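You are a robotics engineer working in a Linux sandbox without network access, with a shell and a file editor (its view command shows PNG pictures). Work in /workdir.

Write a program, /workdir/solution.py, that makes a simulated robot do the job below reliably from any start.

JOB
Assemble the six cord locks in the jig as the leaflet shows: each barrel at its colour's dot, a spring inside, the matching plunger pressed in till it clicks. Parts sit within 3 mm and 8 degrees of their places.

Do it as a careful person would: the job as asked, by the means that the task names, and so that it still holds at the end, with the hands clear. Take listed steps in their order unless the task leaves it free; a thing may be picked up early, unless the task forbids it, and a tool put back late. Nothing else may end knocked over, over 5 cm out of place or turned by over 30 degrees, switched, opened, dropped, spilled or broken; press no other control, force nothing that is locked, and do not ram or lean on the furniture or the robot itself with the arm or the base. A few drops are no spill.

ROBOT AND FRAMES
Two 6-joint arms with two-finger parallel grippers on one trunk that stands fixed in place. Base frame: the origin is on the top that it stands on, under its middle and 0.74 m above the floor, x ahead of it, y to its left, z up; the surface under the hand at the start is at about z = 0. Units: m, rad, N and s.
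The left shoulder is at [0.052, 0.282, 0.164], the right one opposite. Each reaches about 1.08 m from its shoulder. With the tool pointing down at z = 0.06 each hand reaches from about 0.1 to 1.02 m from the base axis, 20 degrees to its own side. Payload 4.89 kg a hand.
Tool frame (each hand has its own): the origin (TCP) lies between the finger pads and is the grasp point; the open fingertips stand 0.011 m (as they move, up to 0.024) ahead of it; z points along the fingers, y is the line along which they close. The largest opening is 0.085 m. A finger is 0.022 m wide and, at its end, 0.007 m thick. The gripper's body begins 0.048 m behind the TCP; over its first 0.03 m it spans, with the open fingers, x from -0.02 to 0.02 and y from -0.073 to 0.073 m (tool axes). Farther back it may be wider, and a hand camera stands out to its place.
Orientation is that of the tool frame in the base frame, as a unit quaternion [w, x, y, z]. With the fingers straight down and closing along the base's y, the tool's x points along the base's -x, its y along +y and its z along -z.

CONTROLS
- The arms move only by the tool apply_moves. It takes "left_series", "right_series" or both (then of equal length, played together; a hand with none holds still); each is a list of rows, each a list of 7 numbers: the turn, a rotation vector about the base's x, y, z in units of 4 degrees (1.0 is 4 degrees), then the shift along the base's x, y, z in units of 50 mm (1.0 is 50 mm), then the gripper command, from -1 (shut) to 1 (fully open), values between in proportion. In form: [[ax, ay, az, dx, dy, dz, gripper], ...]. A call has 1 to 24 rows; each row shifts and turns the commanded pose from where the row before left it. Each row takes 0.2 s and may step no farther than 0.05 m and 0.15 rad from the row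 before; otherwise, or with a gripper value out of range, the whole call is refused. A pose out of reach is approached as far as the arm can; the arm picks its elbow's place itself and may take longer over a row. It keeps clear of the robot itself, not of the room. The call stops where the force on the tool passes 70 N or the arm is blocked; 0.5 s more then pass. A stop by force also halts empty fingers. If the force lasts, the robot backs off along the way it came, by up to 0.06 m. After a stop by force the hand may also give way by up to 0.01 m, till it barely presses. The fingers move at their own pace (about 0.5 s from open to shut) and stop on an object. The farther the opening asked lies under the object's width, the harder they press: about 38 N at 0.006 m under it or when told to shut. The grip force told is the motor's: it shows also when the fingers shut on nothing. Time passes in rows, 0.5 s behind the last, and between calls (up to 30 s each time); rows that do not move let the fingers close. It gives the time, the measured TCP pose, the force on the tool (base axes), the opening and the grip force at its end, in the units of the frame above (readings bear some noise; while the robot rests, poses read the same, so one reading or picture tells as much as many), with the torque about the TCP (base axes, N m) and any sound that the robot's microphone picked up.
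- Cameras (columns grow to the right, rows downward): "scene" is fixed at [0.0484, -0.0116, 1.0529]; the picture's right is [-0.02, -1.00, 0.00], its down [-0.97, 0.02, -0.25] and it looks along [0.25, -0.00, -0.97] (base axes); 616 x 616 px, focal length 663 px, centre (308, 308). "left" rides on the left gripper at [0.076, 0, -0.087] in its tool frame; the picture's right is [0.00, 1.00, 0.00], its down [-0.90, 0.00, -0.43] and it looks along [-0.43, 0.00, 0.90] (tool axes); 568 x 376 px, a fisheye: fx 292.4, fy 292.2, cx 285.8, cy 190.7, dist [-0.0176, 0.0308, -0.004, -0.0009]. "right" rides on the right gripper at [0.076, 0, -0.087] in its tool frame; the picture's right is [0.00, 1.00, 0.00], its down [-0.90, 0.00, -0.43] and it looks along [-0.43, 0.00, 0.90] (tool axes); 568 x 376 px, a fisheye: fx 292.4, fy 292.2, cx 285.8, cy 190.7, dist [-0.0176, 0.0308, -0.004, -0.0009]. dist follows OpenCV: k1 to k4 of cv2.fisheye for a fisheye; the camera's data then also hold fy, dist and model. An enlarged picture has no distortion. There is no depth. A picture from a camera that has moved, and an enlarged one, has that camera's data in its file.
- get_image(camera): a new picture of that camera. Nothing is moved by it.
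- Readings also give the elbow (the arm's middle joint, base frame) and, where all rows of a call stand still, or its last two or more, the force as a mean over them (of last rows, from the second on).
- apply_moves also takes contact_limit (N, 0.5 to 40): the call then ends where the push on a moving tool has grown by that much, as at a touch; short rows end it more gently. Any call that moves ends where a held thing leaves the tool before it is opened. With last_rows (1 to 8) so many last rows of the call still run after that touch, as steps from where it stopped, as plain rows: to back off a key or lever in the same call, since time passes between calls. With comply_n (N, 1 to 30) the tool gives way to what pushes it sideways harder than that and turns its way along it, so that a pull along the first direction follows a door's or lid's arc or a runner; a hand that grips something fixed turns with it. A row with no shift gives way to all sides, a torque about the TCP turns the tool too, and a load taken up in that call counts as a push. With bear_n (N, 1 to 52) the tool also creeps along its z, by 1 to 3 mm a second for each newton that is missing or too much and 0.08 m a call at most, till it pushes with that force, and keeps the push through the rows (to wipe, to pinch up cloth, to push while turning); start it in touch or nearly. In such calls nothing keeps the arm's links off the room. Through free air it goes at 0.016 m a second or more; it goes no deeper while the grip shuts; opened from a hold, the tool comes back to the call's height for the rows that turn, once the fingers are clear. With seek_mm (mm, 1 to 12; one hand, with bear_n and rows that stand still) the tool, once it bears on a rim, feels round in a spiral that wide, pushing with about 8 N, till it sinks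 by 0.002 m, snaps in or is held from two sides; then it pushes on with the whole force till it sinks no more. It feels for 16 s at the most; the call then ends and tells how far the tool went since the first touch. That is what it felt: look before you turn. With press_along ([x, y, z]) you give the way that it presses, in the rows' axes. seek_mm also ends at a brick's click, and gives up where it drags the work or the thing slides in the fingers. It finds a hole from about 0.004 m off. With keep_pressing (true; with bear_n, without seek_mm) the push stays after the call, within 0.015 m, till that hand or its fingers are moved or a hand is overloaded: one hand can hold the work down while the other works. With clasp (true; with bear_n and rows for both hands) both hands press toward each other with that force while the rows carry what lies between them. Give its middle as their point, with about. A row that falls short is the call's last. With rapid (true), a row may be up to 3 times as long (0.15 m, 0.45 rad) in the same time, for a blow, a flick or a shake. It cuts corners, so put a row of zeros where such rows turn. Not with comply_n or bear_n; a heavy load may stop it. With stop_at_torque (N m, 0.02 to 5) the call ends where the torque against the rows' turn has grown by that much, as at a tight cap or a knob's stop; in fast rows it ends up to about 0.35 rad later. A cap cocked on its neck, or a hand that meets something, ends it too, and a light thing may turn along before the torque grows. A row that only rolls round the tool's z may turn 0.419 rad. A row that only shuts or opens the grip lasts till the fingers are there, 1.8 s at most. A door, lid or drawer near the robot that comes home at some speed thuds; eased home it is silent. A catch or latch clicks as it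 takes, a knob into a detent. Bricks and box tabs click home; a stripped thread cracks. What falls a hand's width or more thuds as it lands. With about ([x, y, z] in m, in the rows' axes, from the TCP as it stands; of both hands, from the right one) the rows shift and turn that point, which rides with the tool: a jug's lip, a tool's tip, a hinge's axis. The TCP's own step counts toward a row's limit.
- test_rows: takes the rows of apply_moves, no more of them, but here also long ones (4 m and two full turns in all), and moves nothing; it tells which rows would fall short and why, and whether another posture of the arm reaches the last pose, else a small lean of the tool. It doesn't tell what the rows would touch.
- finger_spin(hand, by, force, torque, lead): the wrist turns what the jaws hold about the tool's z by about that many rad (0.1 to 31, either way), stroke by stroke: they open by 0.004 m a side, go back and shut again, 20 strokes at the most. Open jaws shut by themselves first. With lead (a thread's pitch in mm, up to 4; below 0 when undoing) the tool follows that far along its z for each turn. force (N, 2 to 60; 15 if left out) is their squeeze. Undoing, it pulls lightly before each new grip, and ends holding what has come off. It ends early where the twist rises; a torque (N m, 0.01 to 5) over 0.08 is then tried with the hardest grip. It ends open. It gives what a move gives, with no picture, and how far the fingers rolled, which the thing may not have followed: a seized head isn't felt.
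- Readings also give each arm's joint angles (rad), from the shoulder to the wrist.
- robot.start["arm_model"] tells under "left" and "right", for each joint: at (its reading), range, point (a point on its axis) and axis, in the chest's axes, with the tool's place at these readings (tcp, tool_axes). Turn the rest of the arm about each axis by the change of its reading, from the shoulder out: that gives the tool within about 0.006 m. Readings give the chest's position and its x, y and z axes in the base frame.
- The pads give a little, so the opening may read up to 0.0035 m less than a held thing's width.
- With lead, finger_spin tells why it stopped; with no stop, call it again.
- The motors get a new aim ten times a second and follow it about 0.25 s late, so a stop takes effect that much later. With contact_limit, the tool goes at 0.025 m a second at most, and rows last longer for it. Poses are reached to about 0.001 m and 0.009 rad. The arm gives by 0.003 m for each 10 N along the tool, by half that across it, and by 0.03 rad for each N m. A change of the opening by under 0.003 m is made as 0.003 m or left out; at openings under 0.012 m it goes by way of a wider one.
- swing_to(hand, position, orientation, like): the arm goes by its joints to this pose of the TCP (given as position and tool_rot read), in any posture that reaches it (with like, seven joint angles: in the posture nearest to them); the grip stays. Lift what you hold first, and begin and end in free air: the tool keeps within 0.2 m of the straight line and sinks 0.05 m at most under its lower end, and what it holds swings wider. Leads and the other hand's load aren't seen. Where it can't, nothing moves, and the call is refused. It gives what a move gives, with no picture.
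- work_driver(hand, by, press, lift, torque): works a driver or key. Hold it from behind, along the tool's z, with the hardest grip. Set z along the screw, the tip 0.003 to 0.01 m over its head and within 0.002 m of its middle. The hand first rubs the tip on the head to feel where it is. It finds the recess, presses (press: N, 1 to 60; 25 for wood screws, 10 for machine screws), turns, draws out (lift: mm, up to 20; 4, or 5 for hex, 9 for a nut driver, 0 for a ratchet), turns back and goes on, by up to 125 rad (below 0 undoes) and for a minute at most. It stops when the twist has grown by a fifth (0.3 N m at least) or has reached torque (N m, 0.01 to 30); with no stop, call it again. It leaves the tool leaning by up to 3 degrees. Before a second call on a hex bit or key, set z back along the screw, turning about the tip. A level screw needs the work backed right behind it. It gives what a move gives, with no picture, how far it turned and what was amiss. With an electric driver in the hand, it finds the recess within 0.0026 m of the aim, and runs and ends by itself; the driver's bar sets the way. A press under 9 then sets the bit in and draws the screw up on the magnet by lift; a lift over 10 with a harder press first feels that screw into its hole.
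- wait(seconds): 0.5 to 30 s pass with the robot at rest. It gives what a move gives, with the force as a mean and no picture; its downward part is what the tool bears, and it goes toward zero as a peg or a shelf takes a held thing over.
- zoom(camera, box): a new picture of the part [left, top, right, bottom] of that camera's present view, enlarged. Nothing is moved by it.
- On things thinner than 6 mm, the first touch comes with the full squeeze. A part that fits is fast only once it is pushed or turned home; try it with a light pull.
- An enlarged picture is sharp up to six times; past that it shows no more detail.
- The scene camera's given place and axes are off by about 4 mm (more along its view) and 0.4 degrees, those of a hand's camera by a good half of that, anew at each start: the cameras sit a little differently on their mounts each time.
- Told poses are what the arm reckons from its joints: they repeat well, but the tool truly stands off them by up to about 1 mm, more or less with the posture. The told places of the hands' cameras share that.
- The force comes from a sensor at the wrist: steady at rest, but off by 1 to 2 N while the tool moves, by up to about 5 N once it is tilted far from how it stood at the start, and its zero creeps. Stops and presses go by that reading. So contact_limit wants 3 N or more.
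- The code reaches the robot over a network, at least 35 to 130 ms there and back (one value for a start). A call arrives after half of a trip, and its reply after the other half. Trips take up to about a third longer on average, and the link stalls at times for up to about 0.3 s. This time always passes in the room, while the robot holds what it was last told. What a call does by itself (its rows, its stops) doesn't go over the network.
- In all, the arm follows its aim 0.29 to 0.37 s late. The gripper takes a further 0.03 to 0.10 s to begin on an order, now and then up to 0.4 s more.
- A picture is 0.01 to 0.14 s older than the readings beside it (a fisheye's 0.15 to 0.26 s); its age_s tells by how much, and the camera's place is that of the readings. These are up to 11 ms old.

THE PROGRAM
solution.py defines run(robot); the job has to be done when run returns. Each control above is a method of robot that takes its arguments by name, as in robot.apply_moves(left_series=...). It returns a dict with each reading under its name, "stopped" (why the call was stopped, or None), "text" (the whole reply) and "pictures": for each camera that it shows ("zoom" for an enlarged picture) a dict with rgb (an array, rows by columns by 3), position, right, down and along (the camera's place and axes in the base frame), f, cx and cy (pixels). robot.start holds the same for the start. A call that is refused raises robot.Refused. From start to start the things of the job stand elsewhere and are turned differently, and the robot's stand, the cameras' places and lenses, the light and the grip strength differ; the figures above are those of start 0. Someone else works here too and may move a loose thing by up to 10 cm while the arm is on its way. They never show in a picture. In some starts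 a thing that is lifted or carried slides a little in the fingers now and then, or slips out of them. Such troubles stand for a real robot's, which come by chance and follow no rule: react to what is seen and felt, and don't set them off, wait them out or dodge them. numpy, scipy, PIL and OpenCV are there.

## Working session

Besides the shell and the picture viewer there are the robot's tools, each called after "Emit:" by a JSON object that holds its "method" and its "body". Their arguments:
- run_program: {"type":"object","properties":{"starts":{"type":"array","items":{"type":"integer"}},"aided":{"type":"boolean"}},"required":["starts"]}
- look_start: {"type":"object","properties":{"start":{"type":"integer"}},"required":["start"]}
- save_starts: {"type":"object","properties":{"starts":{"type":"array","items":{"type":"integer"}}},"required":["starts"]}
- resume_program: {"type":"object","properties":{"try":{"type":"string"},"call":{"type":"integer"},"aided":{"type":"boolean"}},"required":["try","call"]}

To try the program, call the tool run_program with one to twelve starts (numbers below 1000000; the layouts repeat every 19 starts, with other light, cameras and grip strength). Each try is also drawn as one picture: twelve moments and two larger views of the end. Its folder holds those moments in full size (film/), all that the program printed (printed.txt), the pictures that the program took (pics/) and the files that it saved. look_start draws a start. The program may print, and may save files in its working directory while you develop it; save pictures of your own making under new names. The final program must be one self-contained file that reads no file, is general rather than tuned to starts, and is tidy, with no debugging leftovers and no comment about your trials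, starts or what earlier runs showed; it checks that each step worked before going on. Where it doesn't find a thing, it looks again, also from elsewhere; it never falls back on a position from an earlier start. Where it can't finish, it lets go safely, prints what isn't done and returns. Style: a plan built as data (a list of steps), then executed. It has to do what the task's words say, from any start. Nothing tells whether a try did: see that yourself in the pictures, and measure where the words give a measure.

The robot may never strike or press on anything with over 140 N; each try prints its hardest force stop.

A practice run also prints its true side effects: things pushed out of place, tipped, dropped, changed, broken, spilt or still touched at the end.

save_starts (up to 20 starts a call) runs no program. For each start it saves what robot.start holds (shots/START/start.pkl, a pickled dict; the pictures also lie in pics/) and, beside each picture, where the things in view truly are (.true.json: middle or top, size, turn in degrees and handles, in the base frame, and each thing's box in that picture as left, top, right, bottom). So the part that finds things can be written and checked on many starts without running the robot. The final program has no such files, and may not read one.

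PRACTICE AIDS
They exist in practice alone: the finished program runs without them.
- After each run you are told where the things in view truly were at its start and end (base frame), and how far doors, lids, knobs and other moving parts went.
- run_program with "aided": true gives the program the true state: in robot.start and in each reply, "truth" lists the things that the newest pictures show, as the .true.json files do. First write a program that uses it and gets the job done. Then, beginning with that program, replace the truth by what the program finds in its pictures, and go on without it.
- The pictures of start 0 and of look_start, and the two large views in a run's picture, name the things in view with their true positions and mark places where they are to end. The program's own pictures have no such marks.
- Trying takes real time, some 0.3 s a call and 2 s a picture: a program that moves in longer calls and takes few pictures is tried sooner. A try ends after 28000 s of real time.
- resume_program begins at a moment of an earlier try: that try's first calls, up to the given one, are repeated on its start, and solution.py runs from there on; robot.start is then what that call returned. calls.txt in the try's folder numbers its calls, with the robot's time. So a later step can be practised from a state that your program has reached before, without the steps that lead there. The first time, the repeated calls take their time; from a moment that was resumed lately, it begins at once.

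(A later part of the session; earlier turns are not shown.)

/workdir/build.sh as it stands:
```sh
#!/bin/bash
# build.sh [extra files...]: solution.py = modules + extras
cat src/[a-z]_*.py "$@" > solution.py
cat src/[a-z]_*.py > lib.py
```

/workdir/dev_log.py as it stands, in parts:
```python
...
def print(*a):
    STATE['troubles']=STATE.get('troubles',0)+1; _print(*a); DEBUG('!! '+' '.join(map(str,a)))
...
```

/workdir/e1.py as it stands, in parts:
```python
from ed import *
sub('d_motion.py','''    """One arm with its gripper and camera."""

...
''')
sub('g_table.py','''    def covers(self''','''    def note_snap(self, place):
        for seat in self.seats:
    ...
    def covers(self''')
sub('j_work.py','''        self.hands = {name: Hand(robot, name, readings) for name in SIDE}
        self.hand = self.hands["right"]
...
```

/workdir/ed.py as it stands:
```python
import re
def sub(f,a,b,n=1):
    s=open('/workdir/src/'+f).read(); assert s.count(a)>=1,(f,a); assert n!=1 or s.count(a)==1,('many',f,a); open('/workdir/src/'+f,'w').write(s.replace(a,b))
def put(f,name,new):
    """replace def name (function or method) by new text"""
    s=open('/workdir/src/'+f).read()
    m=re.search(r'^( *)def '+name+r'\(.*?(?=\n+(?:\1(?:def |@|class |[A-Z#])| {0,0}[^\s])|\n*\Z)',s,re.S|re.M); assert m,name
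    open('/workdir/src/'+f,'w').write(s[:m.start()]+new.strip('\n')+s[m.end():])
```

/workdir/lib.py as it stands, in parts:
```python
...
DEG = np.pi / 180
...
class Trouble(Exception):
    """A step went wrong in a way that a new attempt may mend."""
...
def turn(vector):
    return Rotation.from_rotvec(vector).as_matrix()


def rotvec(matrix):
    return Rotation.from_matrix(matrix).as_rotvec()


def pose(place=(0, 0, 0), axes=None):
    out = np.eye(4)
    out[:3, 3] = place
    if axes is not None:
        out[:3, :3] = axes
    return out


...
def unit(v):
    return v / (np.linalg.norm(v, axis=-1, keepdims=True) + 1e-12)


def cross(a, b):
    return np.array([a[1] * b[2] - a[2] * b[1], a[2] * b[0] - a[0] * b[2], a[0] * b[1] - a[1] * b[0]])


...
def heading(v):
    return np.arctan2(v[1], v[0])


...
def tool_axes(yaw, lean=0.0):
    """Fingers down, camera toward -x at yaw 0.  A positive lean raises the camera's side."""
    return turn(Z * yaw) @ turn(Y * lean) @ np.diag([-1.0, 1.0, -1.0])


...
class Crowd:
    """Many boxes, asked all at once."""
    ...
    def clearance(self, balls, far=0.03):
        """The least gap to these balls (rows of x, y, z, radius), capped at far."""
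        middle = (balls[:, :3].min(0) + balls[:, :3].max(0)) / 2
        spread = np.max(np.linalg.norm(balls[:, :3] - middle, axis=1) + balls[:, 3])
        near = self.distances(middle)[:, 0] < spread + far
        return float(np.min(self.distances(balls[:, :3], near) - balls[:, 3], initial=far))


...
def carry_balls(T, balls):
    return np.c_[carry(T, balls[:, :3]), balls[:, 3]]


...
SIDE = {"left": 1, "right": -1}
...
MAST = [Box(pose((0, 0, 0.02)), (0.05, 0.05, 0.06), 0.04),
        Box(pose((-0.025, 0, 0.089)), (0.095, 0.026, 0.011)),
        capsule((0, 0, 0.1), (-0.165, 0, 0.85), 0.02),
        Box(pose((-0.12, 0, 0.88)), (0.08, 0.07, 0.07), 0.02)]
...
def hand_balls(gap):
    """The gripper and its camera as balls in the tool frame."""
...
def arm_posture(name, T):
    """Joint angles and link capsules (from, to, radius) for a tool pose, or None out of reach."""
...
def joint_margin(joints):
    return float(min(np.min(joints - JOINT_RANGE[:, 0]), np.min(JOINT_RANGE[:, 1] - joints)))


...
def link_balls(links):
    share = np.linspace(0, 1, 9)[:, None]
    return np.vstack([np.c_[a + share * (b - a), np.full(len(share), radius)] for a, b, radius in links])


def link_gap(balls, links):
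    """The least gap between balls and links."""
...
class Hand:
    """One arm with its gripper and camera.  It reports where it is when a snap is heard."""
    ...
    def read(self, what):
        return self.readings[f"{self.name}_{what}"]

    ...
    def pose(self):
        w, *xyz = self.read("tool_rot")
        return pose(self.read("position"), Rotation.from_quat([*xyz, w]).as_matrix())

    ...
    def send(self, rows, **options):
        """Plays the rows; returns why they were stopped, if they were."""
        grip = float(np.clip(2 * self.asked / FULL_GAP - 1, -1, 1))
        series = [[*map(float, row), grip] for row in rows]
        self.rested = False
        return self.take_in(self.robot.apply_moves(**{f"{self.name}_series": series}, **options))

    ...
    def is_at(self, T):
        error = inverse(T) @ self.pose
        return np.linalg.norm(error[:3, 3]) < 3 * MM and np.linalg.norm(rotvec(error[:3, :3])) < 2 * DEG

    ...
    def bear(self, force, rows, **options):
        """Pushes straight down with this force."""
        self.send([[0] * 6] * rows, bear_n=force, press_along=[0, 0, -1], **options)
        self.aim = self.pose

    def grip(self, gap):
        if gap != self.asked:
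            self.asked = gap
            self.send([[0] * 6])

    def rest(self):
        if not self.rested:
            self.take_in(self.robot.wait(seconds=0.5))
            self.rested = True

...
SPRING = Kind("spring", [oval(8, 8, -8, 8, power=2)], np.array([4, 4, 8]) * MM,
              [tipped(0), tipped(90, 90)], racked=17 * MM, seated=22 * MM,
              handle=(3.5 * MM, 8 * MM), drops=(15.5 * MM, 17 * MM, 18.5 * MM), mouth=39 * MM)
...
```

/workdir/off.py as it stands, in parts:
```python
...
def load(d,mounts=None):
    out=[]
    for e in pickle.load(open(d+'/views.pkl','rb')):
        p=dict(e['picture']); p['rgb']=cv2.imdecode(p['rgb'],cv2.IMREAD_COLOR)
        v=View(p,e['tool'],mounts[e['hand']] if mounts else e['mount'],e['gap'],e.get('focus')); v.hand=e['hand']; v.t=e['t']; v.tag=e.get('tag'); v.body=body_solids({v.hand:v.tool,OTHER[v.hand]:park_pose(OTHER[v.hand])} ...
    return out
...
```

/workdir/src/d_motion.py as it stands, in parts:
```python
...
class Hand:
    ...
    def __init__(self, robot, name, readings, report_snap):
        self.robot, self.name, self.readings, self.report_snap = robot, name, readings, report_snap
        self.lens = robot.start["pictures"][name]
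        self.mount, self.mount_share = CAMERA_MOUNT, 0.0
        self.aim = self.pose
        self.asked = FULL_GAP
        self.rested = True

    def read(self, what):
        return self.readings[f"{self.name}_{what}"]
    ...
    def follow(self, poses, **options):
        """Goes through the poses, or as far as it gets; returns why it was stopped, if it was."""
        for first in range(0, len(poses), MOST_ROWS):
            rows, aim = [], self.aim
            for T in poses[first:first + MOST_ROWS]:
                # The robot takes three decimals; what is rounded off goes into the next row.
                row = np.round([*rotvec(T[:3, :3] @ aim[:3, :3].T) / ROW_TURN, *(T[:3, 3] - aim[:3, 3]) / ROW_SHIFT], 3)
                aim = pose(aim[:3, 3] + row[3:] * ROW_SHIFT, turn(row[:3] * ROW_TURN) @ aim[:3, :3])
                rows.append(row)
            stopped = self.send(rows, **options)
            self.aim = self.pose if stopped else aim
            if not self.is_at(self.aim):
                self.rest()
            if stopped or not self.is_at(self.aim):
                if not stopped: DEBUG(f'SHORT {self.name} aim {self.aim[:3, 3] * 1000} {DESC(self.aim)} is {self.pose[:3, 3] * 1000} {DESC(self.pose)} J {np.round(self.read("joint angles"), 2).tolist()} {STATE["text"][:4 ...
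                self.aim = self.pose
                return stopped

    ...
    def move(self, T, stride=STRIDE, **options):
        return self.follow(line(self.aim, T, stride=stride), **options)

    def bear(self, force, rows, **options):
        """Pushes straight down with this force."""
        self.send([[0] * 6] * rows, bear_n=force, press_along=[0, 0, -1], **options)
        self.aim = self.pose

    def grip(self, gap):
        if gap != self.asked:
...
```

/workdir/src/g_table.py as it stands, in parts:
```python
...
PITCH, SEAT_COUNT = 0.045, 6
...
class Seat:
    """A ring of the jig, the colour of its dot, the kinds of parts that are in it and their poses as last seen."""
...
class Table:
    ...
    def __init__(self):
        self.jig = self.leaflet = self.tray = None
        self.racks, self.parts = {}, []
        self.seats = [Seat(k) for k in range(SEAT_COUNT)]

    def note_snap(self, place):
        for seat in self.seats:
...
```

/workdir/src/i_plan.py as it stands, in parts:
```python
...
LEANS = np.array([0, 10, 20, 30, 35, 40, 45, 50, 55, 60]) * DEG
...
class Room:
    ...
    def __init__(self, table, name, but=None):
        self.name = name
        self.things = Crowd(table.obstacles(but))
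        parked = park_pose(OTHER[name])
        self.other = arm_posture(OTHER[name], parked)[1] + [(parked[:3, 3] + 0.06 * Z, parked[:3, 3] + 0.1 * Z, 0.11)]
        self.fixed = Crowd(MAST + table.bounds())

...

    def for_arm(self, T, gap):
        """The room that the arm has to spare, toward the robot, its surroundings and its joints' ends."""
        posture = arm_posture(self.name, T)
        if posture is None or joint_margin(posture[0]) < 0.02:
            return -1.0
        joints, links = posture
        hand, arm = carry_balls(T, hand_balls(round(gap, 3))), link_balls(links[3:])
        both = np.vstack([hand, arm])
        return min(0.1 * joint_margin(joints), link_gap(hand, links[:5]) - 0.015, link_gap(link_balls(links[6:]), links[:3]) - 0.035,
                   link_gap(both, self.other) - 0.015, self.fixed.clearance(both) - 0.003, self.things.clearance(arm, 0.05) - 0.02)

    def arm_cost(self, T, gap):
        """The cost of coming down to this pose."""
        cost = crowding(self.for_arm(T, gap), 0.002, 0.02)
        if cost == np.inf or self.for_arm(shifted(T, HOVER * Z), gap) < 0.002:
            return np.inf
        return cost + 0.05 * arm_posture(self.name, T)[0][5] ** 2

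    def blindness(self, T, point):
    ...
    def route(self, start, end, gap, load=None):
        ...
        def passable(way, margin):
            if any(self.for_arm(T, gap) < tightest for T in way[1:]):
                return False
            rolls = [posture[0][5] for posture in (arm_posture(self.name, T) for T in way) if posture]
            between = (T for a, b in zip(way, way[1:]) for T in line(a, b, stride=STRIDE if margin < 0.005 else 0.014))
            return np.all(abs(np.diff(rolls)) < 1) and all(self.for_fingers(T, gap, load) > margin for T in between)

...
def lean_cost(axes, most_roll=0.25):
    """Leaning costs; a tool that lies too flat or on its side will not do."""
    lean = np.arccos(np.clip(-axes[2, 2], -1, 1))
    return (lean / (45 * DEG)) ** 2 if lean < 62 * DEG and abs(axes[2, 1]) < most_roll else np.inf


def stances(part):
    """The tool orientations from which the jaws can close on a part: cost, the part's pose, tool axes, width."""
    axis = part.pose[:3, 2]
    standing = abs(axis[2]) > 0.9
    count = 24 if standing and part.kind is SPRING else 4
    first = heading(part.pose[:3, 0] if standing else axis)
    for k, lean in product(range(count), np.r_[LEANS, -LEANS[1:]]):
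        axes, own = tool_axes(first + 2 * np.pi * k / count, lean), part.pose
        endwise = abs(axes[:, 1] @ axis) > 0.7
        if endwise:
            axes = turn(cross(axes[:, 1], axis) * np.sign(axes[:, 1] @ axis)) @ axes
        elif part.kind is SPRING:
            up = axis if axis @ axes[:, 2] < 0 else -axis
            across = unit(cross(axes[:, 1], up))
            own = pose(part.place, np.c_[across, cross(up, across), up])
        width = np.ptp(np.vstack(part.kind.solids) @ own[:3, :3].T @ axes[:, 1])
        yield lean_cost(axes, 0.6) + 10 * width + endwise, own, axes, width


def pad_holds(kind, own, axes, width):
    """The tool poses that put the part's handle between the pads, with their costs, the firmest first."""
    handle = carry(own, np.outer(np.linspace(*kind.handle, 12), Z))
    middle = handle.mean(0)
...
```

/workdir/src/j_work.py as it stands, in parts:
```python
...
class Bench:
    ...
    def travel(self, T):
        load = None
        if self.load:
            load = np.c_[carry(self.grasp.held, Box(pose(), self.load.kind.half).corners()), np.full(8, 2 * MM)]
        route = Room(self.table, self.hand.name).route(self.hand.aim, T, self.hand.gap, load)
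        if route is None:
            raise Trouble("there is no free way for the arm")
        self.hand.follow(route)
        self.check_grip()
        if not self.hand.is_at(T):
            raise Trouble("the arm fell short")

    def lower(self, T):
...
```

View /workdir/v/a.png

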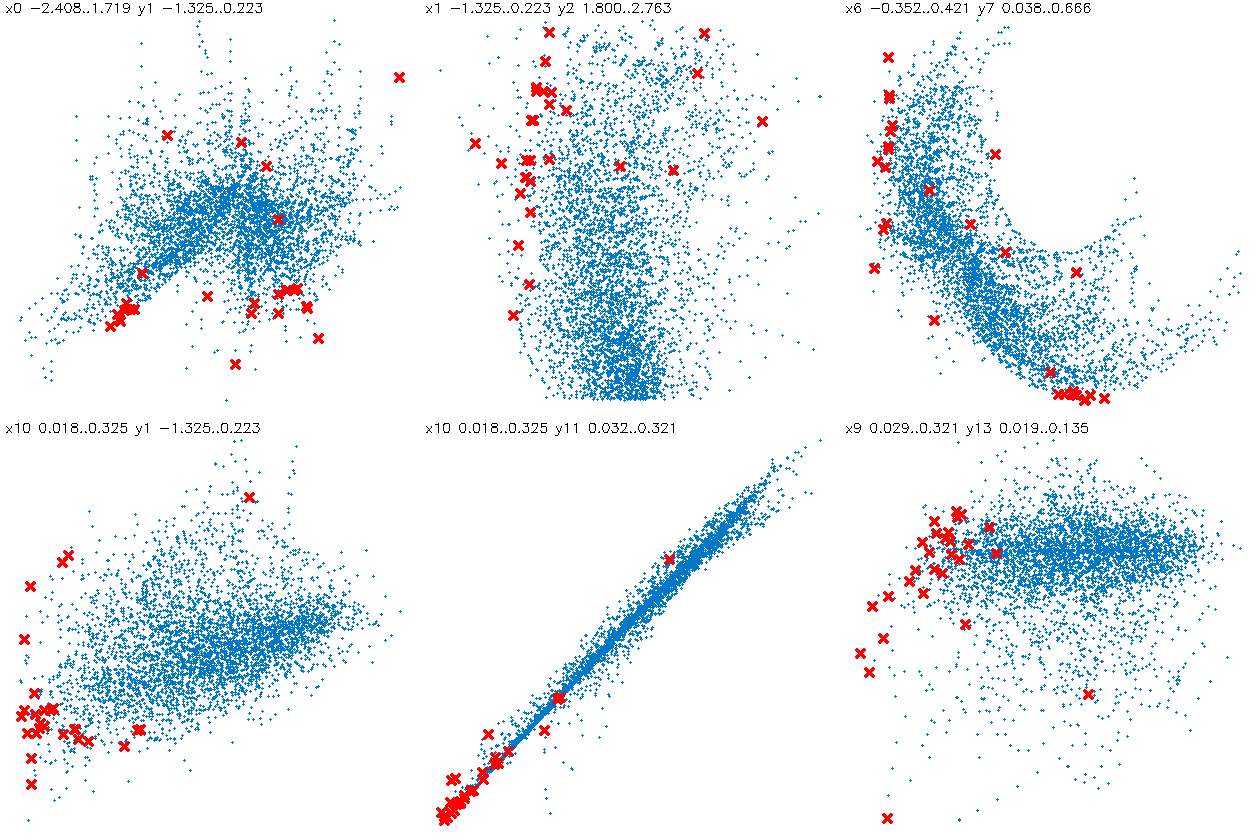

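```bash
cd /workdir && cat > t11.py <<'EOF'
import os; os.environ['OMP_NUM_THREADS']='1'
exec(open('lib.py').read())
import pickle
np.set_printoptions(precision=0,suppress=True,linewidth=200)
good,bad=pickle.load(open('/tmp/gb.pkl','rb'))
M=Crowd(MAST)
def feat(g):
    n,T,J,L=g; hand=carry_balls(T,hand_balls(0.03)); k=L[2][1]*[1,SIDE[n],1]
    ax=[(np.array([0,0,0.1]),np.array([0,0,1.0]),0.0)]
    return [*[link_gap(hand,[l]) for l in (L[0],L[1],L[2],L[4])],M.clearance(link_balls(L[2:3]),1),M.clearance(link_balls(L[3:5]),1),M.clearance(hand,1),link_gap(link_balls(L[2:5]),ax),-J[1]/10]
G=np.array([feat(g) for g in good if g[2][2]>1.8])*1000; B=np.array([feat(g) for g in bad])*1000
print('h0 h1 h2 h4 mastUA mastEl mastHand axis -lift')
print(B[np.argsort(B[:,1])])
print(np.sort(G,0)[[0,1,2,5,10,20,40,80]])
for g in np.argsort(G[:,1])[:14]: print(G[g])
EOF
python t11.py
```

```text
h0 h1 h2 h4 mastUA mastEl mastHand axis -lift
[[ 47.  19.  38.  74. 136. 120. 342. 179.  90.]
 [ 71.  21.  32.  95. 227. 351. 142. 252.  88.]
 [103.  21.  35. 113. 216. 312. 166. 241.  59.]
 [ 88.  24.  34. 106. 209. 307. 238. 234.  97.]
 [ 51.  26.  45.  87. 211. 237. 239. 236.  37.]
 [ 39.  27.  63.  84. 204. 281. 303. 225. 118.]
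 [ 99.  27.  37. 104. 250. 370. 142. 278. 107.]
 [ 87.  29.  40. 110.  67.  47. 427.  31.  81.]
 [ 36.  30.  64.  64. 216. 362. 255. 241.  90.]
 [104.  31.  44. 111. 217. 370. 188. 241.  97.]
 [ 86.  34.  45.  95. 238. 353. 145. 265.  95.]
 [ 82.  34.  45. 100.  86.  18. 469.  17.  93.]
 [ 77.  34.  46. 104. 209. 309. 238. 234.  93.]
 [ 97.  38.  48. 107. 237. 353. 163. 264.  94.]
 [107.  38.  51. 112. 222. 364. 157. 247.  88.]
 [ 67.  43.  54.  92. 221. 360. 211. 246.  88.]
 [ 95.  45.  55. 105. 229. 351. 135. 255.  87.]
 [ 29.  52.  68.  69. 211. 193. 301. 215.  28.]
 [100.  53.  63. 100. 112.  18. 461.  11.  98.]
 [ 50.  57.  97.  19. 240. 230. 452. 199.  25.]
 [ 92.  62.  75.  94.  82.  12. 483.  11.  95.]
 [ 78.  62.  80.  88.  53.   9. 481.   3.  96.]
 [113.  65.  76. 103.  99.   8. 466.   5. 100.]
 [106.  73.  84.  98.  98.   6. 470.   3. 101.]
 [110. 102. 101.  79. 135.  26. 411.   4. 103.]
 [134. 113. 124. 100.  88.  12. 462.  11.  96.]
 [128. 116. 126. 108.  65.  11. 487.   7.  96.]
 [205. 204. 231.  57. 360. 138.  12. 151.   1.]]
[[ 29.  18.  33.  19.  15.   6.  13.  -5. -22.]
 [ 29.  18.  33.  19.  16.   6.  13.  -4. -22.]
 [ 40.  19.  33.  19.  16.   7.  13.  -4. -22.]
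 [ 50.  22.  34.  25.  20.   9.  16.  -2. -20.]
 [ 52.  23.  37.  30.  22.  10.  21.   3. -13.]
 [ 56.  30.  40.  34.  27.  13.  25.   7.  -9.]
 [ 70.  35.  47.  41.  34.  18.  43.  15.  -1.]
 [ 79.  44.  56.  49.  44.  27.  57.  25.   8.]]
[ 85.  18.  33. 106. 152.  79. 463.  71.  76.]
[ 85.  18.  33. 106. 152.  79. 463.  71.  76.]
[ 85.  19.  34. 106. 150.  76. 464.  68.  76.]
[ 85.  19.  34. 106. 150.  76. 464.  68.  76.]
[ 98.  22.  33. 101. 230. 341. 134. 256.  68.]
[ 98.  22.  33. 101. 230. 341. 134. 256.  68.]
[ 43.  23.  43.  87. 132. 119. 395. 115.  50.]
[ 43.  23.  43.  87. 132. 119. 395. 115.  50.]
[ 95.  23.  38. 107. 302. 188. 530. 150.  65.]
[ 95.  23.  38. 107. 302. 188. 530. 150.  65.]
[ 98.  23.  34. 101. 230. 341. 136. 256.  69.]
[ 98.  23.  34. 101. 230. 341. 136. 256.  69.]
[105.  24.  37. 134. 191. 258. 218. 216. 133.]
[105.  24.  37. 134. 191. 258. 218. 216. 133.]
```

```bash
cd /workdir && cat t_plan.py && cat off.py | head -60
```

```text
exec(open('off.py').read())
def desc(T):
    y,t=split_yaw(T[:3,:3]); return f"{wrap(y)/DEG:.0f}/{t[1]/DEG:.0f}"
def simulate(i,verbose=False):
    tb=stored(i); busy='left'; at={n:park_pose(n) for n in SIDE}; out=[]; worst=0
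    for kind in (BARREL,SPRING,PLUNGER):
        for seat in tb.seats:
            c=[p for p in tb.parts if p.kind is kind and p.colour in (seat.colour,'steel')]
            if not c: out.append('missing'); seat.holds+=(kind,); continue
            part=c[0]
            for n in range(3):
                t0=time.time(); g=Planner(tb,part,busy,[]).plan(seat); dt=time.time()-t0
                if g.cost==np.inf: out.append(f'NONE {part} {part.place*1000}'); break
                if g.hand!=busy:
                    if Room(tb,busy).route(at[busy],park_pose(busy),0.03) is None: out.append('NOPARK')
                    at[busy]=park_pose(busy); busy=g.hand
                R=Room(tb,busy,part); end=g.goal@inverse(g.held); t0=time.time()
                r1=R.route(at[busy],shifted(g.tool,HOVER*Z),g.opening); load=carry_balls(g.held,balls_along(-Z*0.004,Z*0.004,0.01,0.01))
                r2=R.route(shifted(g.tool,HOVER*Z),shifted(end,0.025*Z),g.width,load); dr=time.time()-t0
                at[busy]=shifted(end,HOVER*Z)
                s=f"{kind.name[0]}{seat.index}{g.hand[0].upper()} c{g.cost:.1f} {desc(g.tool)}>{desc(end)} o{(g.opening-g.width)*1000:.0f} h{(g.held@np.r_[0,0,np.mean(kind.handle),1])[0]*1000:.0f},{(tip(g.width)-(g.held@np.r_[0,0,np.mean(kind.handle),1])[2])*1000:.1f} {'' if g.direct else 'STAGE'+str((g.goal[:2,3]*1000).round())} r{len(r1) if r1 else 'NO'},{len(r2) if r2 else 'NO'} t{dt:.1f},{dr:.1f}"
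                if verbose or not g.direct or g.cost>4 or not r1 or not r2 or dt+dr>3: out.append(s+f' @{(part.place[:2]*1000).round()}')
                if g.direct: break
                part.pose=g.goal
            tb.parts.remove(part); seat.holds+=(kind,)
    return out
if __name__=='__main__':
    v='-v' in sys.argv
    for i in [int(a) for a in sys.argv[1:] if a!='-v'] or range(19):
        print(i,*simulate(i,v),sep='\n   ',flush=True)
import os; os.environ['OMP_NUM_THREADS']='1'; os.environ['OPENBLAS_NUM_THREADS']='1'
import glob,pickle,json,time,sys
exec(compile(''.join(open(f).read() for f in sorted(glob.glob('/workdir/src/[a-z]_*.py'))),'lib.py','exec'))
open('/workdir/lib.py','w').write(''.join(open(f).read() for f in sorted(glob.glob('/workdir/src/[a-z]_*.py'))))
np.set_printoptions(precision=3,suppress=True,linewidth=160)
SURVEYS={int(d.split('start')[1])%19:d for d in sorted(glob.glob('/workdir/runs/008_*')+glob.glob('/workdir/runs/009_*')+glob.glob('/workdir/runs/010_*'))}
def load(d,mounts=None):
    out=[]
    for e in pickle.load(open(d+'/views.pkl','rb')):
        p=dict(e['picture']); p['rgb']=cv2.imdecode(p['rgb'],cv2.IMREAD_COLOR)
        v=View(p,e['tool'],mounts[e['hand']] if mounts else e['mount'],e['gap'],e.get('focus')); v.hand=e['hand']; v.t=e['t']; v.tag=e.get('tag'); v.body=body_solids({v.hand:v.tool,OTHER[v.hand]:park_pose(OTHER[v.hand])}); out.append(v)
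    return out
def remount(v,mount):
    w=View(v.picture,v.tool,mount,v.gap,v.focus); w.hand=v.hand; w.t=v.t; w.tag=v.tag; w.body=v.body; return w
def truth(i):
    seen={}
    for c in ['scene','left','right']:
        for t in json.load(open(f'/workdir/shots/{i}/pics/000_{c}.true.json'))['things']:
            seen[(t['name'],tuple(t['centre']))]=t
    return list(seen.values())
def show(ims,cols=4,size=None,out='/workdir/v/a.png'):
    ims=[np.dstack([i]*3) if i.ndim==2 else i for i in ims]
    ims=[np.clip(i,0,255).astype(np.uint8) for i in ims]
    if size: ims=[cv2.resize(i,None,fx=size/i.shape[1],fy=size/i.shape[1],interpolation=cv2.INTER_AREA if size<i.shape[1] else cv2.INTER_CUBIC) for i in ims]
    H=max(i.shape[0] for i in ims); W=max(i.shape[1] for i in ims)
    G=np.zeros(((len(ims)+cols-1)//cols*H,cols*W,3),np.uint8)
    for k,i in enumerate(ims): G[k//cols*H:k//cols*H+i.shape[0],k%cols*W:k%cols*W+i.shape[1]]=i
    cv2.imwrite(out,G[...,::-1])
def drawn(v,solids,im=None,col=(0,255,0)):
    im=v.rgb.copy() if im is None else im
    for s in solids:
        h=cv2.convexHull(np.clip(v.project(s),-2e4,2e4).astype(np.float32)); cv2.polylines(im,[np.round(h*8).astype(np.int32)],True,col,1,cv2.LINE_AA,3)
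    return im
def label(im,s,at=(4,14),col=(255,0,255)):
    cv2.putText(im,str(s),(int(at[0]),int(at[1])),0,0.45,col,1,cv2.LINE_AA); return im
def load_cal(d):
    V=load(d); M={}
    for v in V:
        if v.warp is None and v.picture['f']<520 and v.gap>0.08: M[v.hand]=measure_mount(v)[0]
    return [remount(v,M[v.hand]) for v in V]
def old_views(tag,run='runs/006_start15'):
    out=[]
    for e in pickle.load(open(run+'/log.pkl','rb')):
        if e['tag']==tag:
            p=e['pic']; h=e['cam']
            told=Rotation.from_matrix(np.c_[p["right"],p["down"],p["along"]]).as_matrix()
            off={'right':(-4.2,-2.0,4.4),'left':(0.8,1.8,1.3)}[h]; rot={'right':(0.0045,-0.001,0.0017),'left':(0,0,0)}[h]
            m=pose(CAMERA_MOUNT[:3,3]+np.array(off)*MM,CAMERA_MOUNT[:3,:3]@turn(rot))
            out.append(View(p,pose(e['read'][h+'_position'],told@CAMERA_MOUNT[:3,:3].T),m,e['read'][h+'_finger_gap']))
    return out
def ortho(v,T,z,ext,res=0.25*MM):
    xs=np.arange(ext[0],ext[1],res); ys=np.arange(ext[2],ext[3],res)
    P=carry(T,np.stack([*np.meshgrid(xs,ys,indexing='ij'),np.full((len(xs),len(ys)),z)],-1))
    return v.sample(v.rgb,v.project(P))
def surveyed(i):
    A=load_cal(SURVEYS[i]); V=[v for v in A if v.warp is None and v.picture['f']>700]
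    tb=Table(); tb.find_leaflet([v for v in A if v.warp is not None]); tb.jig=tb.find_jig(V); tb.find_racks(V); tb.find_tray(V)
    for v in V: tb.notice(v)
    return tb,A,V
def merged_truth(i):
```

```bash
cd /workdir && python - <<'EOF'
from ed import *
put('i_plan.py','for_arm','''
    def for_arm(self, T, gap):
        """The room that the arm has to spare, toward the robot, its surroundings and its joints' ends."""
        posture = arm_posture(self.name, T)
        if posture is None or joint_margin(posture[0]) < 0.02:
            return -1.0
        joints, links = posture
        hand, arm = carry_balls(T, hand_balls(round(gap, 3))), link_balls(links[3:])
        return min(0.1 * joint_margin(joints),
                   *(0.05 * (np.linalg.norm(joints - barred) - 0.3) for barred in self.barred),
                   link_gap(hand, links[:3]) - 0.04,
                   link_gap(hand, links[3:5]) - 0.02,
                   link_gap(link_balls(links[6:]), links[:3]) - 0.035,
                   link_gap(np.vstack([hand, arm]), self.other) - 0.015,
                   self.fixed.clearance(np.vstack([hand, arm])) - 0.003,
                   self.fixed.clearance(link_balls(links[3:4]), 0.06) - 0.03,
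                   self.things.clearance(arm, 0.05) - 0.02)
''')
sub('i_plan.py','''        self.name = name
        self.things''','''        self.name, self.barred = name, table.barred[name]
        self.things''')
sub('g_table.py','''        self.seats = [Seat(k) for k in range(SEAT_COUNT)]
''','''        self.seats = [Seat(k) for k in range(SEAT_COUNT)]
        self.barred = {name: [] for name in SIDE}   # joint angles at which an arm fell short
''')
sub('j_work.py','''        if not self.hand.is_at(T):
            raise Trouble("the arm fell short")''','''        if not self.hand.is_at(T):
            self.table.barred[self.hand.name].append(arm_posture(self.hand.name, T)[0])
            raise Trouble("the arm fell short")''')
EOF
(time python t_plan.py 0 1 2 3 4 5 6 7 8 9 > /tmp/p1.txt) 2>&1 | grep real &
(time python t_plan.py 10 11 12 13 14 15 16 17 18 > /tmp/p2.txt) 2>&1 | grep real; wait; cat /tmp/p1.txt /tmp/p2.txt
```

```text
real	1m7.504s
real	1m8.068s
0
   p1R c5.8 120/10>45/10 o12 h-8,2.5 STAGE[ 430. -220.] r20,15 t5.2,0.1 @[ 359. -198.]
1
2
   missing
   s0L c4.5 30/40>-91/40 o12 h-2,2.5  r13,19 t3.1,0.1 @[63. 37.]
3
   p2R c2.8 -120/0>0/0 o12 h-0,4.0 STAGE[ 230. -180.] r19,20 t0.4,0.1 @[ 230. -187.]
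   p3R c2.6 0/0>-90/0 o12 h0,4.0 STAGE[ 430. -340.] r10,17 t0.5,0.1 @[ 396. -288.]
   p5R c3.1 -105/0>45/0 o12 h-0,4.0 STAGE[ 170. -140.] r28,24 t0.5,0.1 @[ 155. -161.]
4
   p5R c4.5 -45/0>45/0 o12 h5,2.5 STAGE[ 430. -320.] r15,17 t1.7,0.1 @[ 392. -296.]
5
6
   missing
   p0R c3.5 90/20>135/20 o12 h0,4.0 STAGE[ 150. -140.] r17,11 t0.5,0.0 @[ 164. -215.]
7
   p0R c4.8 105/35>135/35 o12 h-2,4.0 STAGE[ 170. -140.] r15,10 t0.6,0.1 @[ 154. -300.]
8
9
   p1R c5.7 45/0>-45/-0 o12 h0,4.0 STAGE[ 330. -100.] r10,17 t1.3,0.1 @[330. -38.]
   p3R c4.8 75/0>90/0 o12 h7,2.5 STAGE[ 270. -160.] r14,8 t3.7,0.0 @[ 166. -129.]
10
11
   s1R c5.4 15/55>90/55 o12 h-5,4.0  r15,13 t4.4,0.1 @[66. 27.]
   p3L c3.6 -180/0>-45/-0 o12 h-0,4.0 STAGE[ 310. -260.] r15,22 t0.5,0.1 @[ 285. -269.]
12
   p3L c2.9 15/0>-90/-0 o12 h-0,4.0 STAGE[330. -60.] r9,19 t0.6,0.1 @[311. -63.]
13
14
   p0L c3.4 -75/0>-45/-0 o12 h0,4.0 STAGE[ 170. -140.] r13,9 t0.5,0.0 @[ 144. -160.]
   p3L c3.7 -135/0>-45/-0 o12 h7,4.0 STAGE[210. -80.] r22,17 t2.1,0.1 @[238. -74.]
15
   p3R c4.4 75/0>90/0 o12 h-5,2.5 STAGE[ 250. -100.] r15,7 t3.6,0.0 @[320. -92.]
16
   p0R c2.8 -180/0>-45/-0 o12 h0,4.0 STAGE[ 410. -360.] r37,22 t0.4,0.1 @[ 368. -459.]
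   p5R c3.6 -135/-20>-45/-20 o12 h2,4.0 STAGE[ 410. -360.] r21,17 t0.5,0.1 @[ 249. -387.]
17
18
   p1R c4.5 30/35>0/-45 o5 h-2,2.5  r14,17 t1.6,0.2 @[ 335. -124.]
   p3R c4.7 0/-0>0/-0 o12 h0,2.5 STAGE[ 410. -100.] r9,7 t3.6,0.0 @[ 399. -153.]
   p5R c3.2 15/0>-45/0 o12 h0,4.0 STAGE[ 450. -260.] r14,13 t0.5,0.1 @[ 458. -250.]
```

```bash
cd /workdir && python - <<'EOF'
from ed import *
sub('i_plan.py','''            if any(self.for_arm(T, gap) < tightest for T in way[1:]):''','''            if any(self.for_arm(T, gap) < tightest * (np.linalg.norm((T - start)[:3, 3]) < 0.15) for T in way[1:]):''')
EOF
grep -h -B3 -A3 "sought" runs/024_start47/log.txt runs/023_start46/log.txt | cut -c1-260 | head -70
```

```text
[160 v25 c113] held [ 0.   0.1 -0.2] [ 0.7  0.4 -1.9] share 0.79
[160 v25 c113] seat [ 0. -0.  0.] share 0.00
[165 v25 c116] lower short 7.7 of 10.0 at [ 0.5 -0.2  7.7]
[184 v25 c117] sought at [-1.  -2.   0.2]
[188 v25 c120] SHORT left aim [243.   40.9  83.9] -94/20 is [239.2  43.4  80.5] -94/20 J [0.94, 0.17, 0.0, 2.09, 2.0, 1.81, -0.66] t: 186.6
left_position: [0.2393, 0.0434, 0.0807]
left_tool_rot: [-0.11, 0.719, 0.673, 0.134]
--
[218 v28 c138] seat [ 1.  -1.1 -0. ] share 1.00
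[222 v28 c141] lower short 7.7 of 10.0 at [ 0.7 -0.6  7.7]
[222 v28 c142] >> apply_moves heard=None stopped=stopped in row 2 (left hand): it sank and bears again, or is held from two sides
[228 v28 c142] sought at [-0.9 -1.3  0.1]
[234 v29 c147] TRUE blue barrel [245  92  26] y91.0 t0
[234 v29 c147] top barrel share 1.00 off 1.4 0.5
[234 v29 c147] content 3 blue holds 0 dark 0.12 ring -0.8 rim 144
--
[251 v39 c183] seat [0.7 0.1 0. ] share 1.00
[255 v39 c186] lower short 6.9 of 10.0 at [ 0.2 -0.1  6.9]
[255 v39 c187] >> apply_moves heard=None stopped=stopped in row 2 (left hand): it sank and bears again, or is held from two sides
[262 v39 c187] sought at [ 1.5 -0.3 -0.2]
[267 v40 c192] TRUE red barrel [345 137  26] y90.0 t0
[267 v40 c192] top barrel share 1.00 off 1.3 0.2
[267 v40 c192] content 4 red holds 0 dark 0.14 ring -0.5 rim 106
--
[761 v93 c524] seat [-0.4 -0.1  0. ] share 0.44
[765 v93 c527] lower short 6.4 of 8.0 at [-0.1  0.3  6.4]
[765 v93 c528] >> apply_moves heard=None stopped=stopped in row 2 (right hand): it sank and bears again, or is held from two sides
[774 v93 c528] sought at [1.1 1.4 0.3]
[780 v94 c533] TRUE blue barrel [345  92  26] y-91.0 t0; small spring [345  92  22] y159.0 t0
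[780 v94 c533] top barrel share 1.00 off 0.6 -0.5
[780 v94 c533] content 3 blue holds 2 dark 0.10 ring 5.7 rim 157
```

```bash
cd /workdir && sed -n '/c505\]/,$p' runs/023_start46/log.txt | cut -c1-200 | head -40; grep -n "" runs/024_start47/calls.txt | sed -n 112,122p | cut -c1-150
cat > exp7.py <<'EOF'

def DEBUG(s): pass
def DESC(T): return ''
STATE={'text':''}
np.set_printoptions(precision=1,suppress=True,linewidth=200)
def run(robot):
    robot.start['pictures']={'left':None,'right':None}
    rd=dict(robot.start); h=Hand(robot,'left',rd,lambda p:0); h.asked=0.0149-0.0045; P0=h.pose
    def say(s): print(s,(h.pose-P0)[:3,3]*1000,'rot',rotvec(h.pose[:3,:3]@P0[:3,:3].T)/DEG,'F',np.array(h.read('force')),'T',np.array(h.read('torque'))*100,'gap',h.gap,h.read('finger_force'))
    say('start')
    h.bear(8,2,seek_mm=4); say('sought'); print(rd['text'][-500:])
    h.rest(); say('rest')
    h.send([[0]*6]*3); say('still rows')
    h.grip(0.0229); say('open'); h.rest(); say('rest')
    h.aim=h.pose
    h.send([[0,0,0,0,0,0.7]]); h.rest(); say('lift 35')
EOF
./build.sh exp7.py
```

```text
112:112 160.5 s wait
113:113 160.7 s zoom
114:114 161.7 s apply_moves
115:115 163.5 s apply_moves
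116:116 164.6 s wait
117:117 183.6 s apply_moves
118:118 185.6 s apply_moves
119:119 186.6 s apply_moves
120:120 187.7 s wait
121:121 189.5 s apply_moves
122:122 190.6 s wait
```

Emit:
{"method": "resume_program", "body": {"try": "024_start47", "call": 116}}

```text
start 47: the program ran to its end; ended at 191 s after 7 calls; force stops 0; side effects: none; picture: runs/028_start47/film.png
truly, at the start (base frame, m): red barrel middle [0.276, 0.386, 0.018], turned -69.0 degrees; red barrel middle [0.222, 0.42, 0.018], turned -91.0 degrees; blue barrel middle [0.242, 0.332, 0.018], turned -74.0 degrees; blue barrel middle [0.266, 0.43, 0.018], turned -57.0 degrees; small spring middle [0.188, 0.063, 0.008], turned -149.0 degrees; yellow barrel middle [0.232, 0.376, 0.018], turned -83.0 degrees; yellow barrel middle [0.286, 0.343, 0.018], turned -66.0 degrees; red plunger middle [0.15, -0.218, 0.017], turned -90.0 degrees; red plunger middle [0.392, -0.132, 0.007], turned 46.0 degrees; blue plunger middle [0.167, -0.129, 0.007], turned 82.0 degrees; blue plunger middle [0.264, -0.206, 0.007], turned 145.0 degrees; yellow plunger middle [0.15, -0.263, 0.017], turned -90.0 degrees; yellow plunger middle [0.331, -0.038, 0.007], turned 141.0 degrees; leaflet middle [0.468, 0.165, 0.133], turned -92.0 degrees; spring holder middle [0.145, 0.07, 0.007], turned -90.0 degrees
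truly, at the end (base frame, m): red barrel middle [0.276, 0.386, 0.018], turned -69.0 degrees; red barrel middle [0.222, 0.42, 0.018], turned -91.0 degrees; blue barrel middle [0.242, 0.332, 0.018], turned -74.0 degrees; small spring middle [0.035, 0.157, 0.008], turned -7.0 degrees; blue barrel middle [0.245, 0.048, 0.026], turned -90.0 degrees; yellow barrel middle [0.245, 0.002, 0.026], turned 90.0 degrees; yellow barrel middle [0.245, -0.042, 0.026], turned -90.0 degrees; red plunger middle [0.15, -0.218, 0.017], turned -90.0 degrees; red plunger middle [0.392, -0.132, 0.007], turned 46.0 degrees; blue plunger middle [0.167, -0.129, 0.007], turned 82.0 degrees; blue plunger middle [0.264, -0.206, 0.007], turned 145.0 degrees; yellow plunger middle [0.15, -0.263, 0.017], turned -90.0 degrees; yellow plunger middle [0.331, -0.038, 0.007], turned 141.0 degrees; spring holder middle [0.145, 0.07, 0.007], turned -90.0 degrees; leaflet middle [0.468, 0.165, 0.133], turned -92.0 degrees; plunger holder middle [0.173, -0.218, 0.008], turned -90.0 degrees
start [0. 0. 0.] rot [0. 0. 0.] F [ 0.4 -2.6  0.7] T [-7.  0. -1.] gap 0.0148 22.0
sought [-1.6 -1.8 -7.6] rot [ 0.5 -2.5 -1.7] F [11.4 -5.2  6.6] T [-14. -36.  -7.] gap 0.0148 21.8
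ean force: [-0.38, -0.59, -0.3]
right_torque: [0.1, -0.08, -0.02]
right_finger_gap: 0.0852
right_finger_force: 0.0
right_joint angles: [0.003, -0.211, 0.0, 1.115, 0.908, 1.573, 0.007]
right_elbow: [-0.0291, -0.4131, 0.5799]
left joints allow a turn about the tool's z of: [2.269, -3.665]
the left tool went since the first touch: [-0.0015, -0.0011, 0.0003]
chest position: [0.0001, -0.0001, 0.1641]
chest axes: [[1.0, 0.0, 0.0001], [0.0, 1.0, 0.0], [-0.0001, 0.0, 1.0]]
head pan, tilt: [0.099, 1.206]
rest [-1.6 -1.8 -7.6] rot [ 0.5 -2.5 -1.7] F [11.3 -5.4  6.5] T [ -8. -39.  -6.] gap 0.0148 22.1
still rows [-1.6 -1.8 -7.6] rot [ 0.5 -2.5 -1.7] F [11.5 -5.1  6.7] T [-13. -35.  -6.] gap 0.0148 22.3
open [-1.6 -1.7 -7.6] rot [ 0.5 -2.5 -1.7] F [-0.7 -0.1  0.3] T [ 2. -9. -4.] gap 0.0232 0.0
rest [-1.6 -1.7 -7.6] rot [ 0.4 -2.6 -1.8] F [-0.7  0.1  0.1] T [ 0. -8. -4.] gap 0.0232 0.0
lift 35 [-5.5  0.5 23.8] rot [ 0.8 -1.5 -1.7] F [-0.3 -0.2 -0.2] T [ 6. -2. -2.] gap 0.0232 0.0
```

```bash
cd /workdir && grep -n -B9 -A22 "sought at \[1.1 1.4 0.3\]" runs/023_start46/log.txt | cut -c1-220; grep -n "" runs/023_start46/calls.txt | sed -n 522,534p | tr '\n' ' '; cat t6.py
```

```text
182-[739 v91 c510] inspect blue plunger -> blue plunger [ 359.5 -108.7   11.3] axis [ 4.9 -8.7 -0.7] x [-2.3 -0.5 -9.7] q 0.90
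183-[739 v91 c510] blue plunger for 3 at [ 359.5 -108.7   11.3] right c2.8 -61/45>103/-49 
184-[744 v92 c514] refit [-0.2 -0.1 -0. ] 0 q 0.93
185-[751 v92 c519] grip gap 14.9 of 15.7 F 17.6 off [-0.5  0.   0.9]
186-[761 v93 c524] TRUE held blue plunger [ 0.4 -1.6 -0.6] tilt 1 yaw -70.0
187-[761 v93 c524] held [ 0.6 -0.4  0.6] [-1.9 -6.4 -1.7] share 0.92
188-[761 v93 c524] seat [-0.4 -0.1  0. ] share 0.44
189-[765 v93 c527] lower short 6.4 of 8.0 at [-0.1  0.3  6.4]
190-[765 v93 c528] >> apply_moves heard=None stopped=stopped in row 2 (right hand): it sank and bears again, or is held from two sides
191:[774 v93 c528] sought at [1.1 1.4 0.3]
192-[780 v94 c533] TRUE blue barrel [345  92  26] y-91.0 t0; small spring [345  92  22] y159.0 t0
193-[780 v94 c533] top barrel share 1.00 off 0.6 -0.5
194-[780 v94 c533] content 3 blue holds 2 dark 0.10 ring 5.7 rim 157
195-[784 v95 c536] TRUE blue barrel [345  92  26] y-91.0 t0; small spring [345  92  22] y159.0 t0
196-[784 v95 c536] top barrel share 1.00 off 0.3 -0.6
197-[784 v95 c536] content 3 blue holds 2 dark 0.12 ring 3.8 rim 114
198-[784 v95 c536] !! set the plunger in seat 4: it does not sit in its seat
199-[824 v105 c568] survey 10 views 3 parts racks 2 tray True lacking []
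200-[834 v107 c574] inspect blue plunger -> blue plunger [277.8 107.5   6.8] axis [2.8 9.5 1.7] x [-9.6  2.7  0.7] q 0.92
201-[834 v107 c574] !! set the plunger in seat 4: the blue plunger cannot be gripped where it lies
202-[847 v109 c580] inspect blue plunger -> blue plunger [277.8 107.3   6.9] axis [2.8 9.5 1.7] x [-9.6  2.7  0.4] q 0.91
203-[847 v109 c580] drag blue plunger left 75/0 by [ 12.5 -21.7   0. ]
204-[867 v109 c586] dragged [ 12.3 -21.7  -6. ] [-0.3, -0.4, 0.7]
205-[878 v112 c596] inspect blue plunger -> blue plunger [276.9 106.7   6.7] axis [2.7 9.5 1.7] x [-9.6  2.5  1.2] q 0.94
206-[878 v112 c596] !! set the plunger in seat 4: the blue plunger cannot be gripped where it lies
207-[892 v114 c602] inspect blue plunger -> blue plunger [277.  106.9   6.7] axis [2.7 9.5 1.7] x [-9.6  2.5  1.3] q 0.94
208-[892 v114 c602] drag blue plunger left 75/0 by [ 12.5 -21.7   0. ]
209-[909 v114 c607] dragged [ 12.2 -22.2  -7.2] [-0.3, -0.4, 0.8]
210-[921 v117 c617] inspect blue plunger -> blue plunger [276.8 106.5   6.6] axis [2.5 9.5 1.7] x [-9.6  2.3  1.3] q 0.94
211-[921 v117 c617] !! set the plunger in seat 4: the blue plunger cannot be gripped where it lies
212-[934 v119 c623] inspect blue plunger -> blue plunger [276.8 106.6   6.6] axis [2.5 9.5 1.7] x [-9.6  2.3  1.3] q 0.95
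213-[934 v119 c623] drag blue plunger left -60/0 by [ 12.5 -21.7   0. ]
522:522 760.0 s apply_moves 523:523 761.1 s wait 524:524 761.2 s zoom 525:525 762.3 s apply_moves 526:526 763.9 s apply_moves 527:527 765.0 s wait 528:528 773.6 s apply_moves 529:529 774.8 s apply_moves 530:530 775.8 s apply_moves 531:531 778.4 s apply_moves 532:532 779.5 s wait 533:533 779.6 s zoom 534:534 783.1 s apply_moves exec(open('off.py').read())
V=loadrun(sys.argv[1]); idx=[int(a) for a in sys.argv[2:]]
show([label(V[k].rgb.copy(),f'{k} {V[k].tag}') for k in idx],4,380)
```

```bash
cd /workdir && python - <<'EOF'
from ed import *
put('i_plan.py','stances','''
def stances(part):
    """The tool orientations from which the jaws can close on a part: cost, its pose once gripped, tool axes, width."""
    axis = part.pose[:3, 2]
    standing = abs(axis[2]) > 0.9
    count = 24 if standing and part.kind is SPRING else 4
    first = heading(part.pose[:3, 0] if standing else axis)
    for k, lean in product(range(count), np.r_[LEANS, -LEANS[1:]]):
        axes, own = tool_axes(first + 2 * np.pi * k / count, lean), part.pose
        endwise = abs(axes[:, 1] @ axis) > 0.7
        if endwise:
            axes = turn(cross(axes[:, 1], axis) * np.sign(axes[:, 1] @ axis)) @ axes
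        else:
            # The pads roll the part till it lies square between them.  A spring has no top or side of its own.
            up = -axis if part.kind is SPRING and axis @ axes[:, 2] > 0 else axis
            across = unit(cross(axes[:, 1], up))
            square = np.c_[across, cross(up, across), up]
            quarters = 0 if part.kind is SPRING else round(heading(own[:3, 0] @ square) / (np.pi / 2))
            own = pose(part.place, square @ turn(Z * quarters * np.pi / 2))
        width = np.ptp(np.vstack(part.kind.solids) @ own[:3, :3].T @ axes[:, 1])
        yield lean_cost(axes, 0.6) + 10 * width + endwise, own, axes, width
''')
sub('d_motion.py','''        self.rested = True

    def read''','''        self.rested, self.adrift = True, False

    def read''')
sub('d_motion.py','''            if not self.is_at(self.aim):
                self.rest()
            if stopped or not self.is_at(self.aim):
                if not stopped: DEBUG''','''            if self.adrift or not self.is_at(self.aim):
                self.rest()
            if stopped or self.adrift or not self.is_at(self.aim):
                if not stopped and not self.adrift: DEBUG''')
sub('d_motion.py','''                self.aim = self.pose
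                return stopped''','''                self.aim, self.adrift = self.pose, False
                return stopped''')
put('d_motion.py','bear','''
    def bear(self, force, rows, **options):
        """Pushes straight down with this force.  Where that leaves the commanded pose shows after the next move."""
        self.send([[0] * 6] * rows, bear_n=force, press_along=[0, 0, -1], **options)
        self.aim, self.adrift = self.pose, True
''')
EOF
python t_plan.py 0 9 15 | cut -c1-120; ./build.sh dev_log.py
```

```text
0
   p1R c5.8 120/10>45/10 o12 h-8,2.5 STAGE[ 430. -220.] r20,15 t5.0,0.1 @[ 359. -198.]
9
   p1R c5.7 45/0>-45/-0 o12 h0,4.0 STAGE[ 330. -100.] r10,17 t1.2,0.0 @[330. -38.]
   p3R c4.8 75/0>90/0 o12 h7,2.5 STAGE[ 270. -160.] r14,8 t3.3,0.0 @[ 166. -129.]
15
   p3R c4.4 75/0>90/0 o12 h-5,2.5 STAGE[ 250. -100.] r15,7 t3.3,0.0 @[320. -92.]
```

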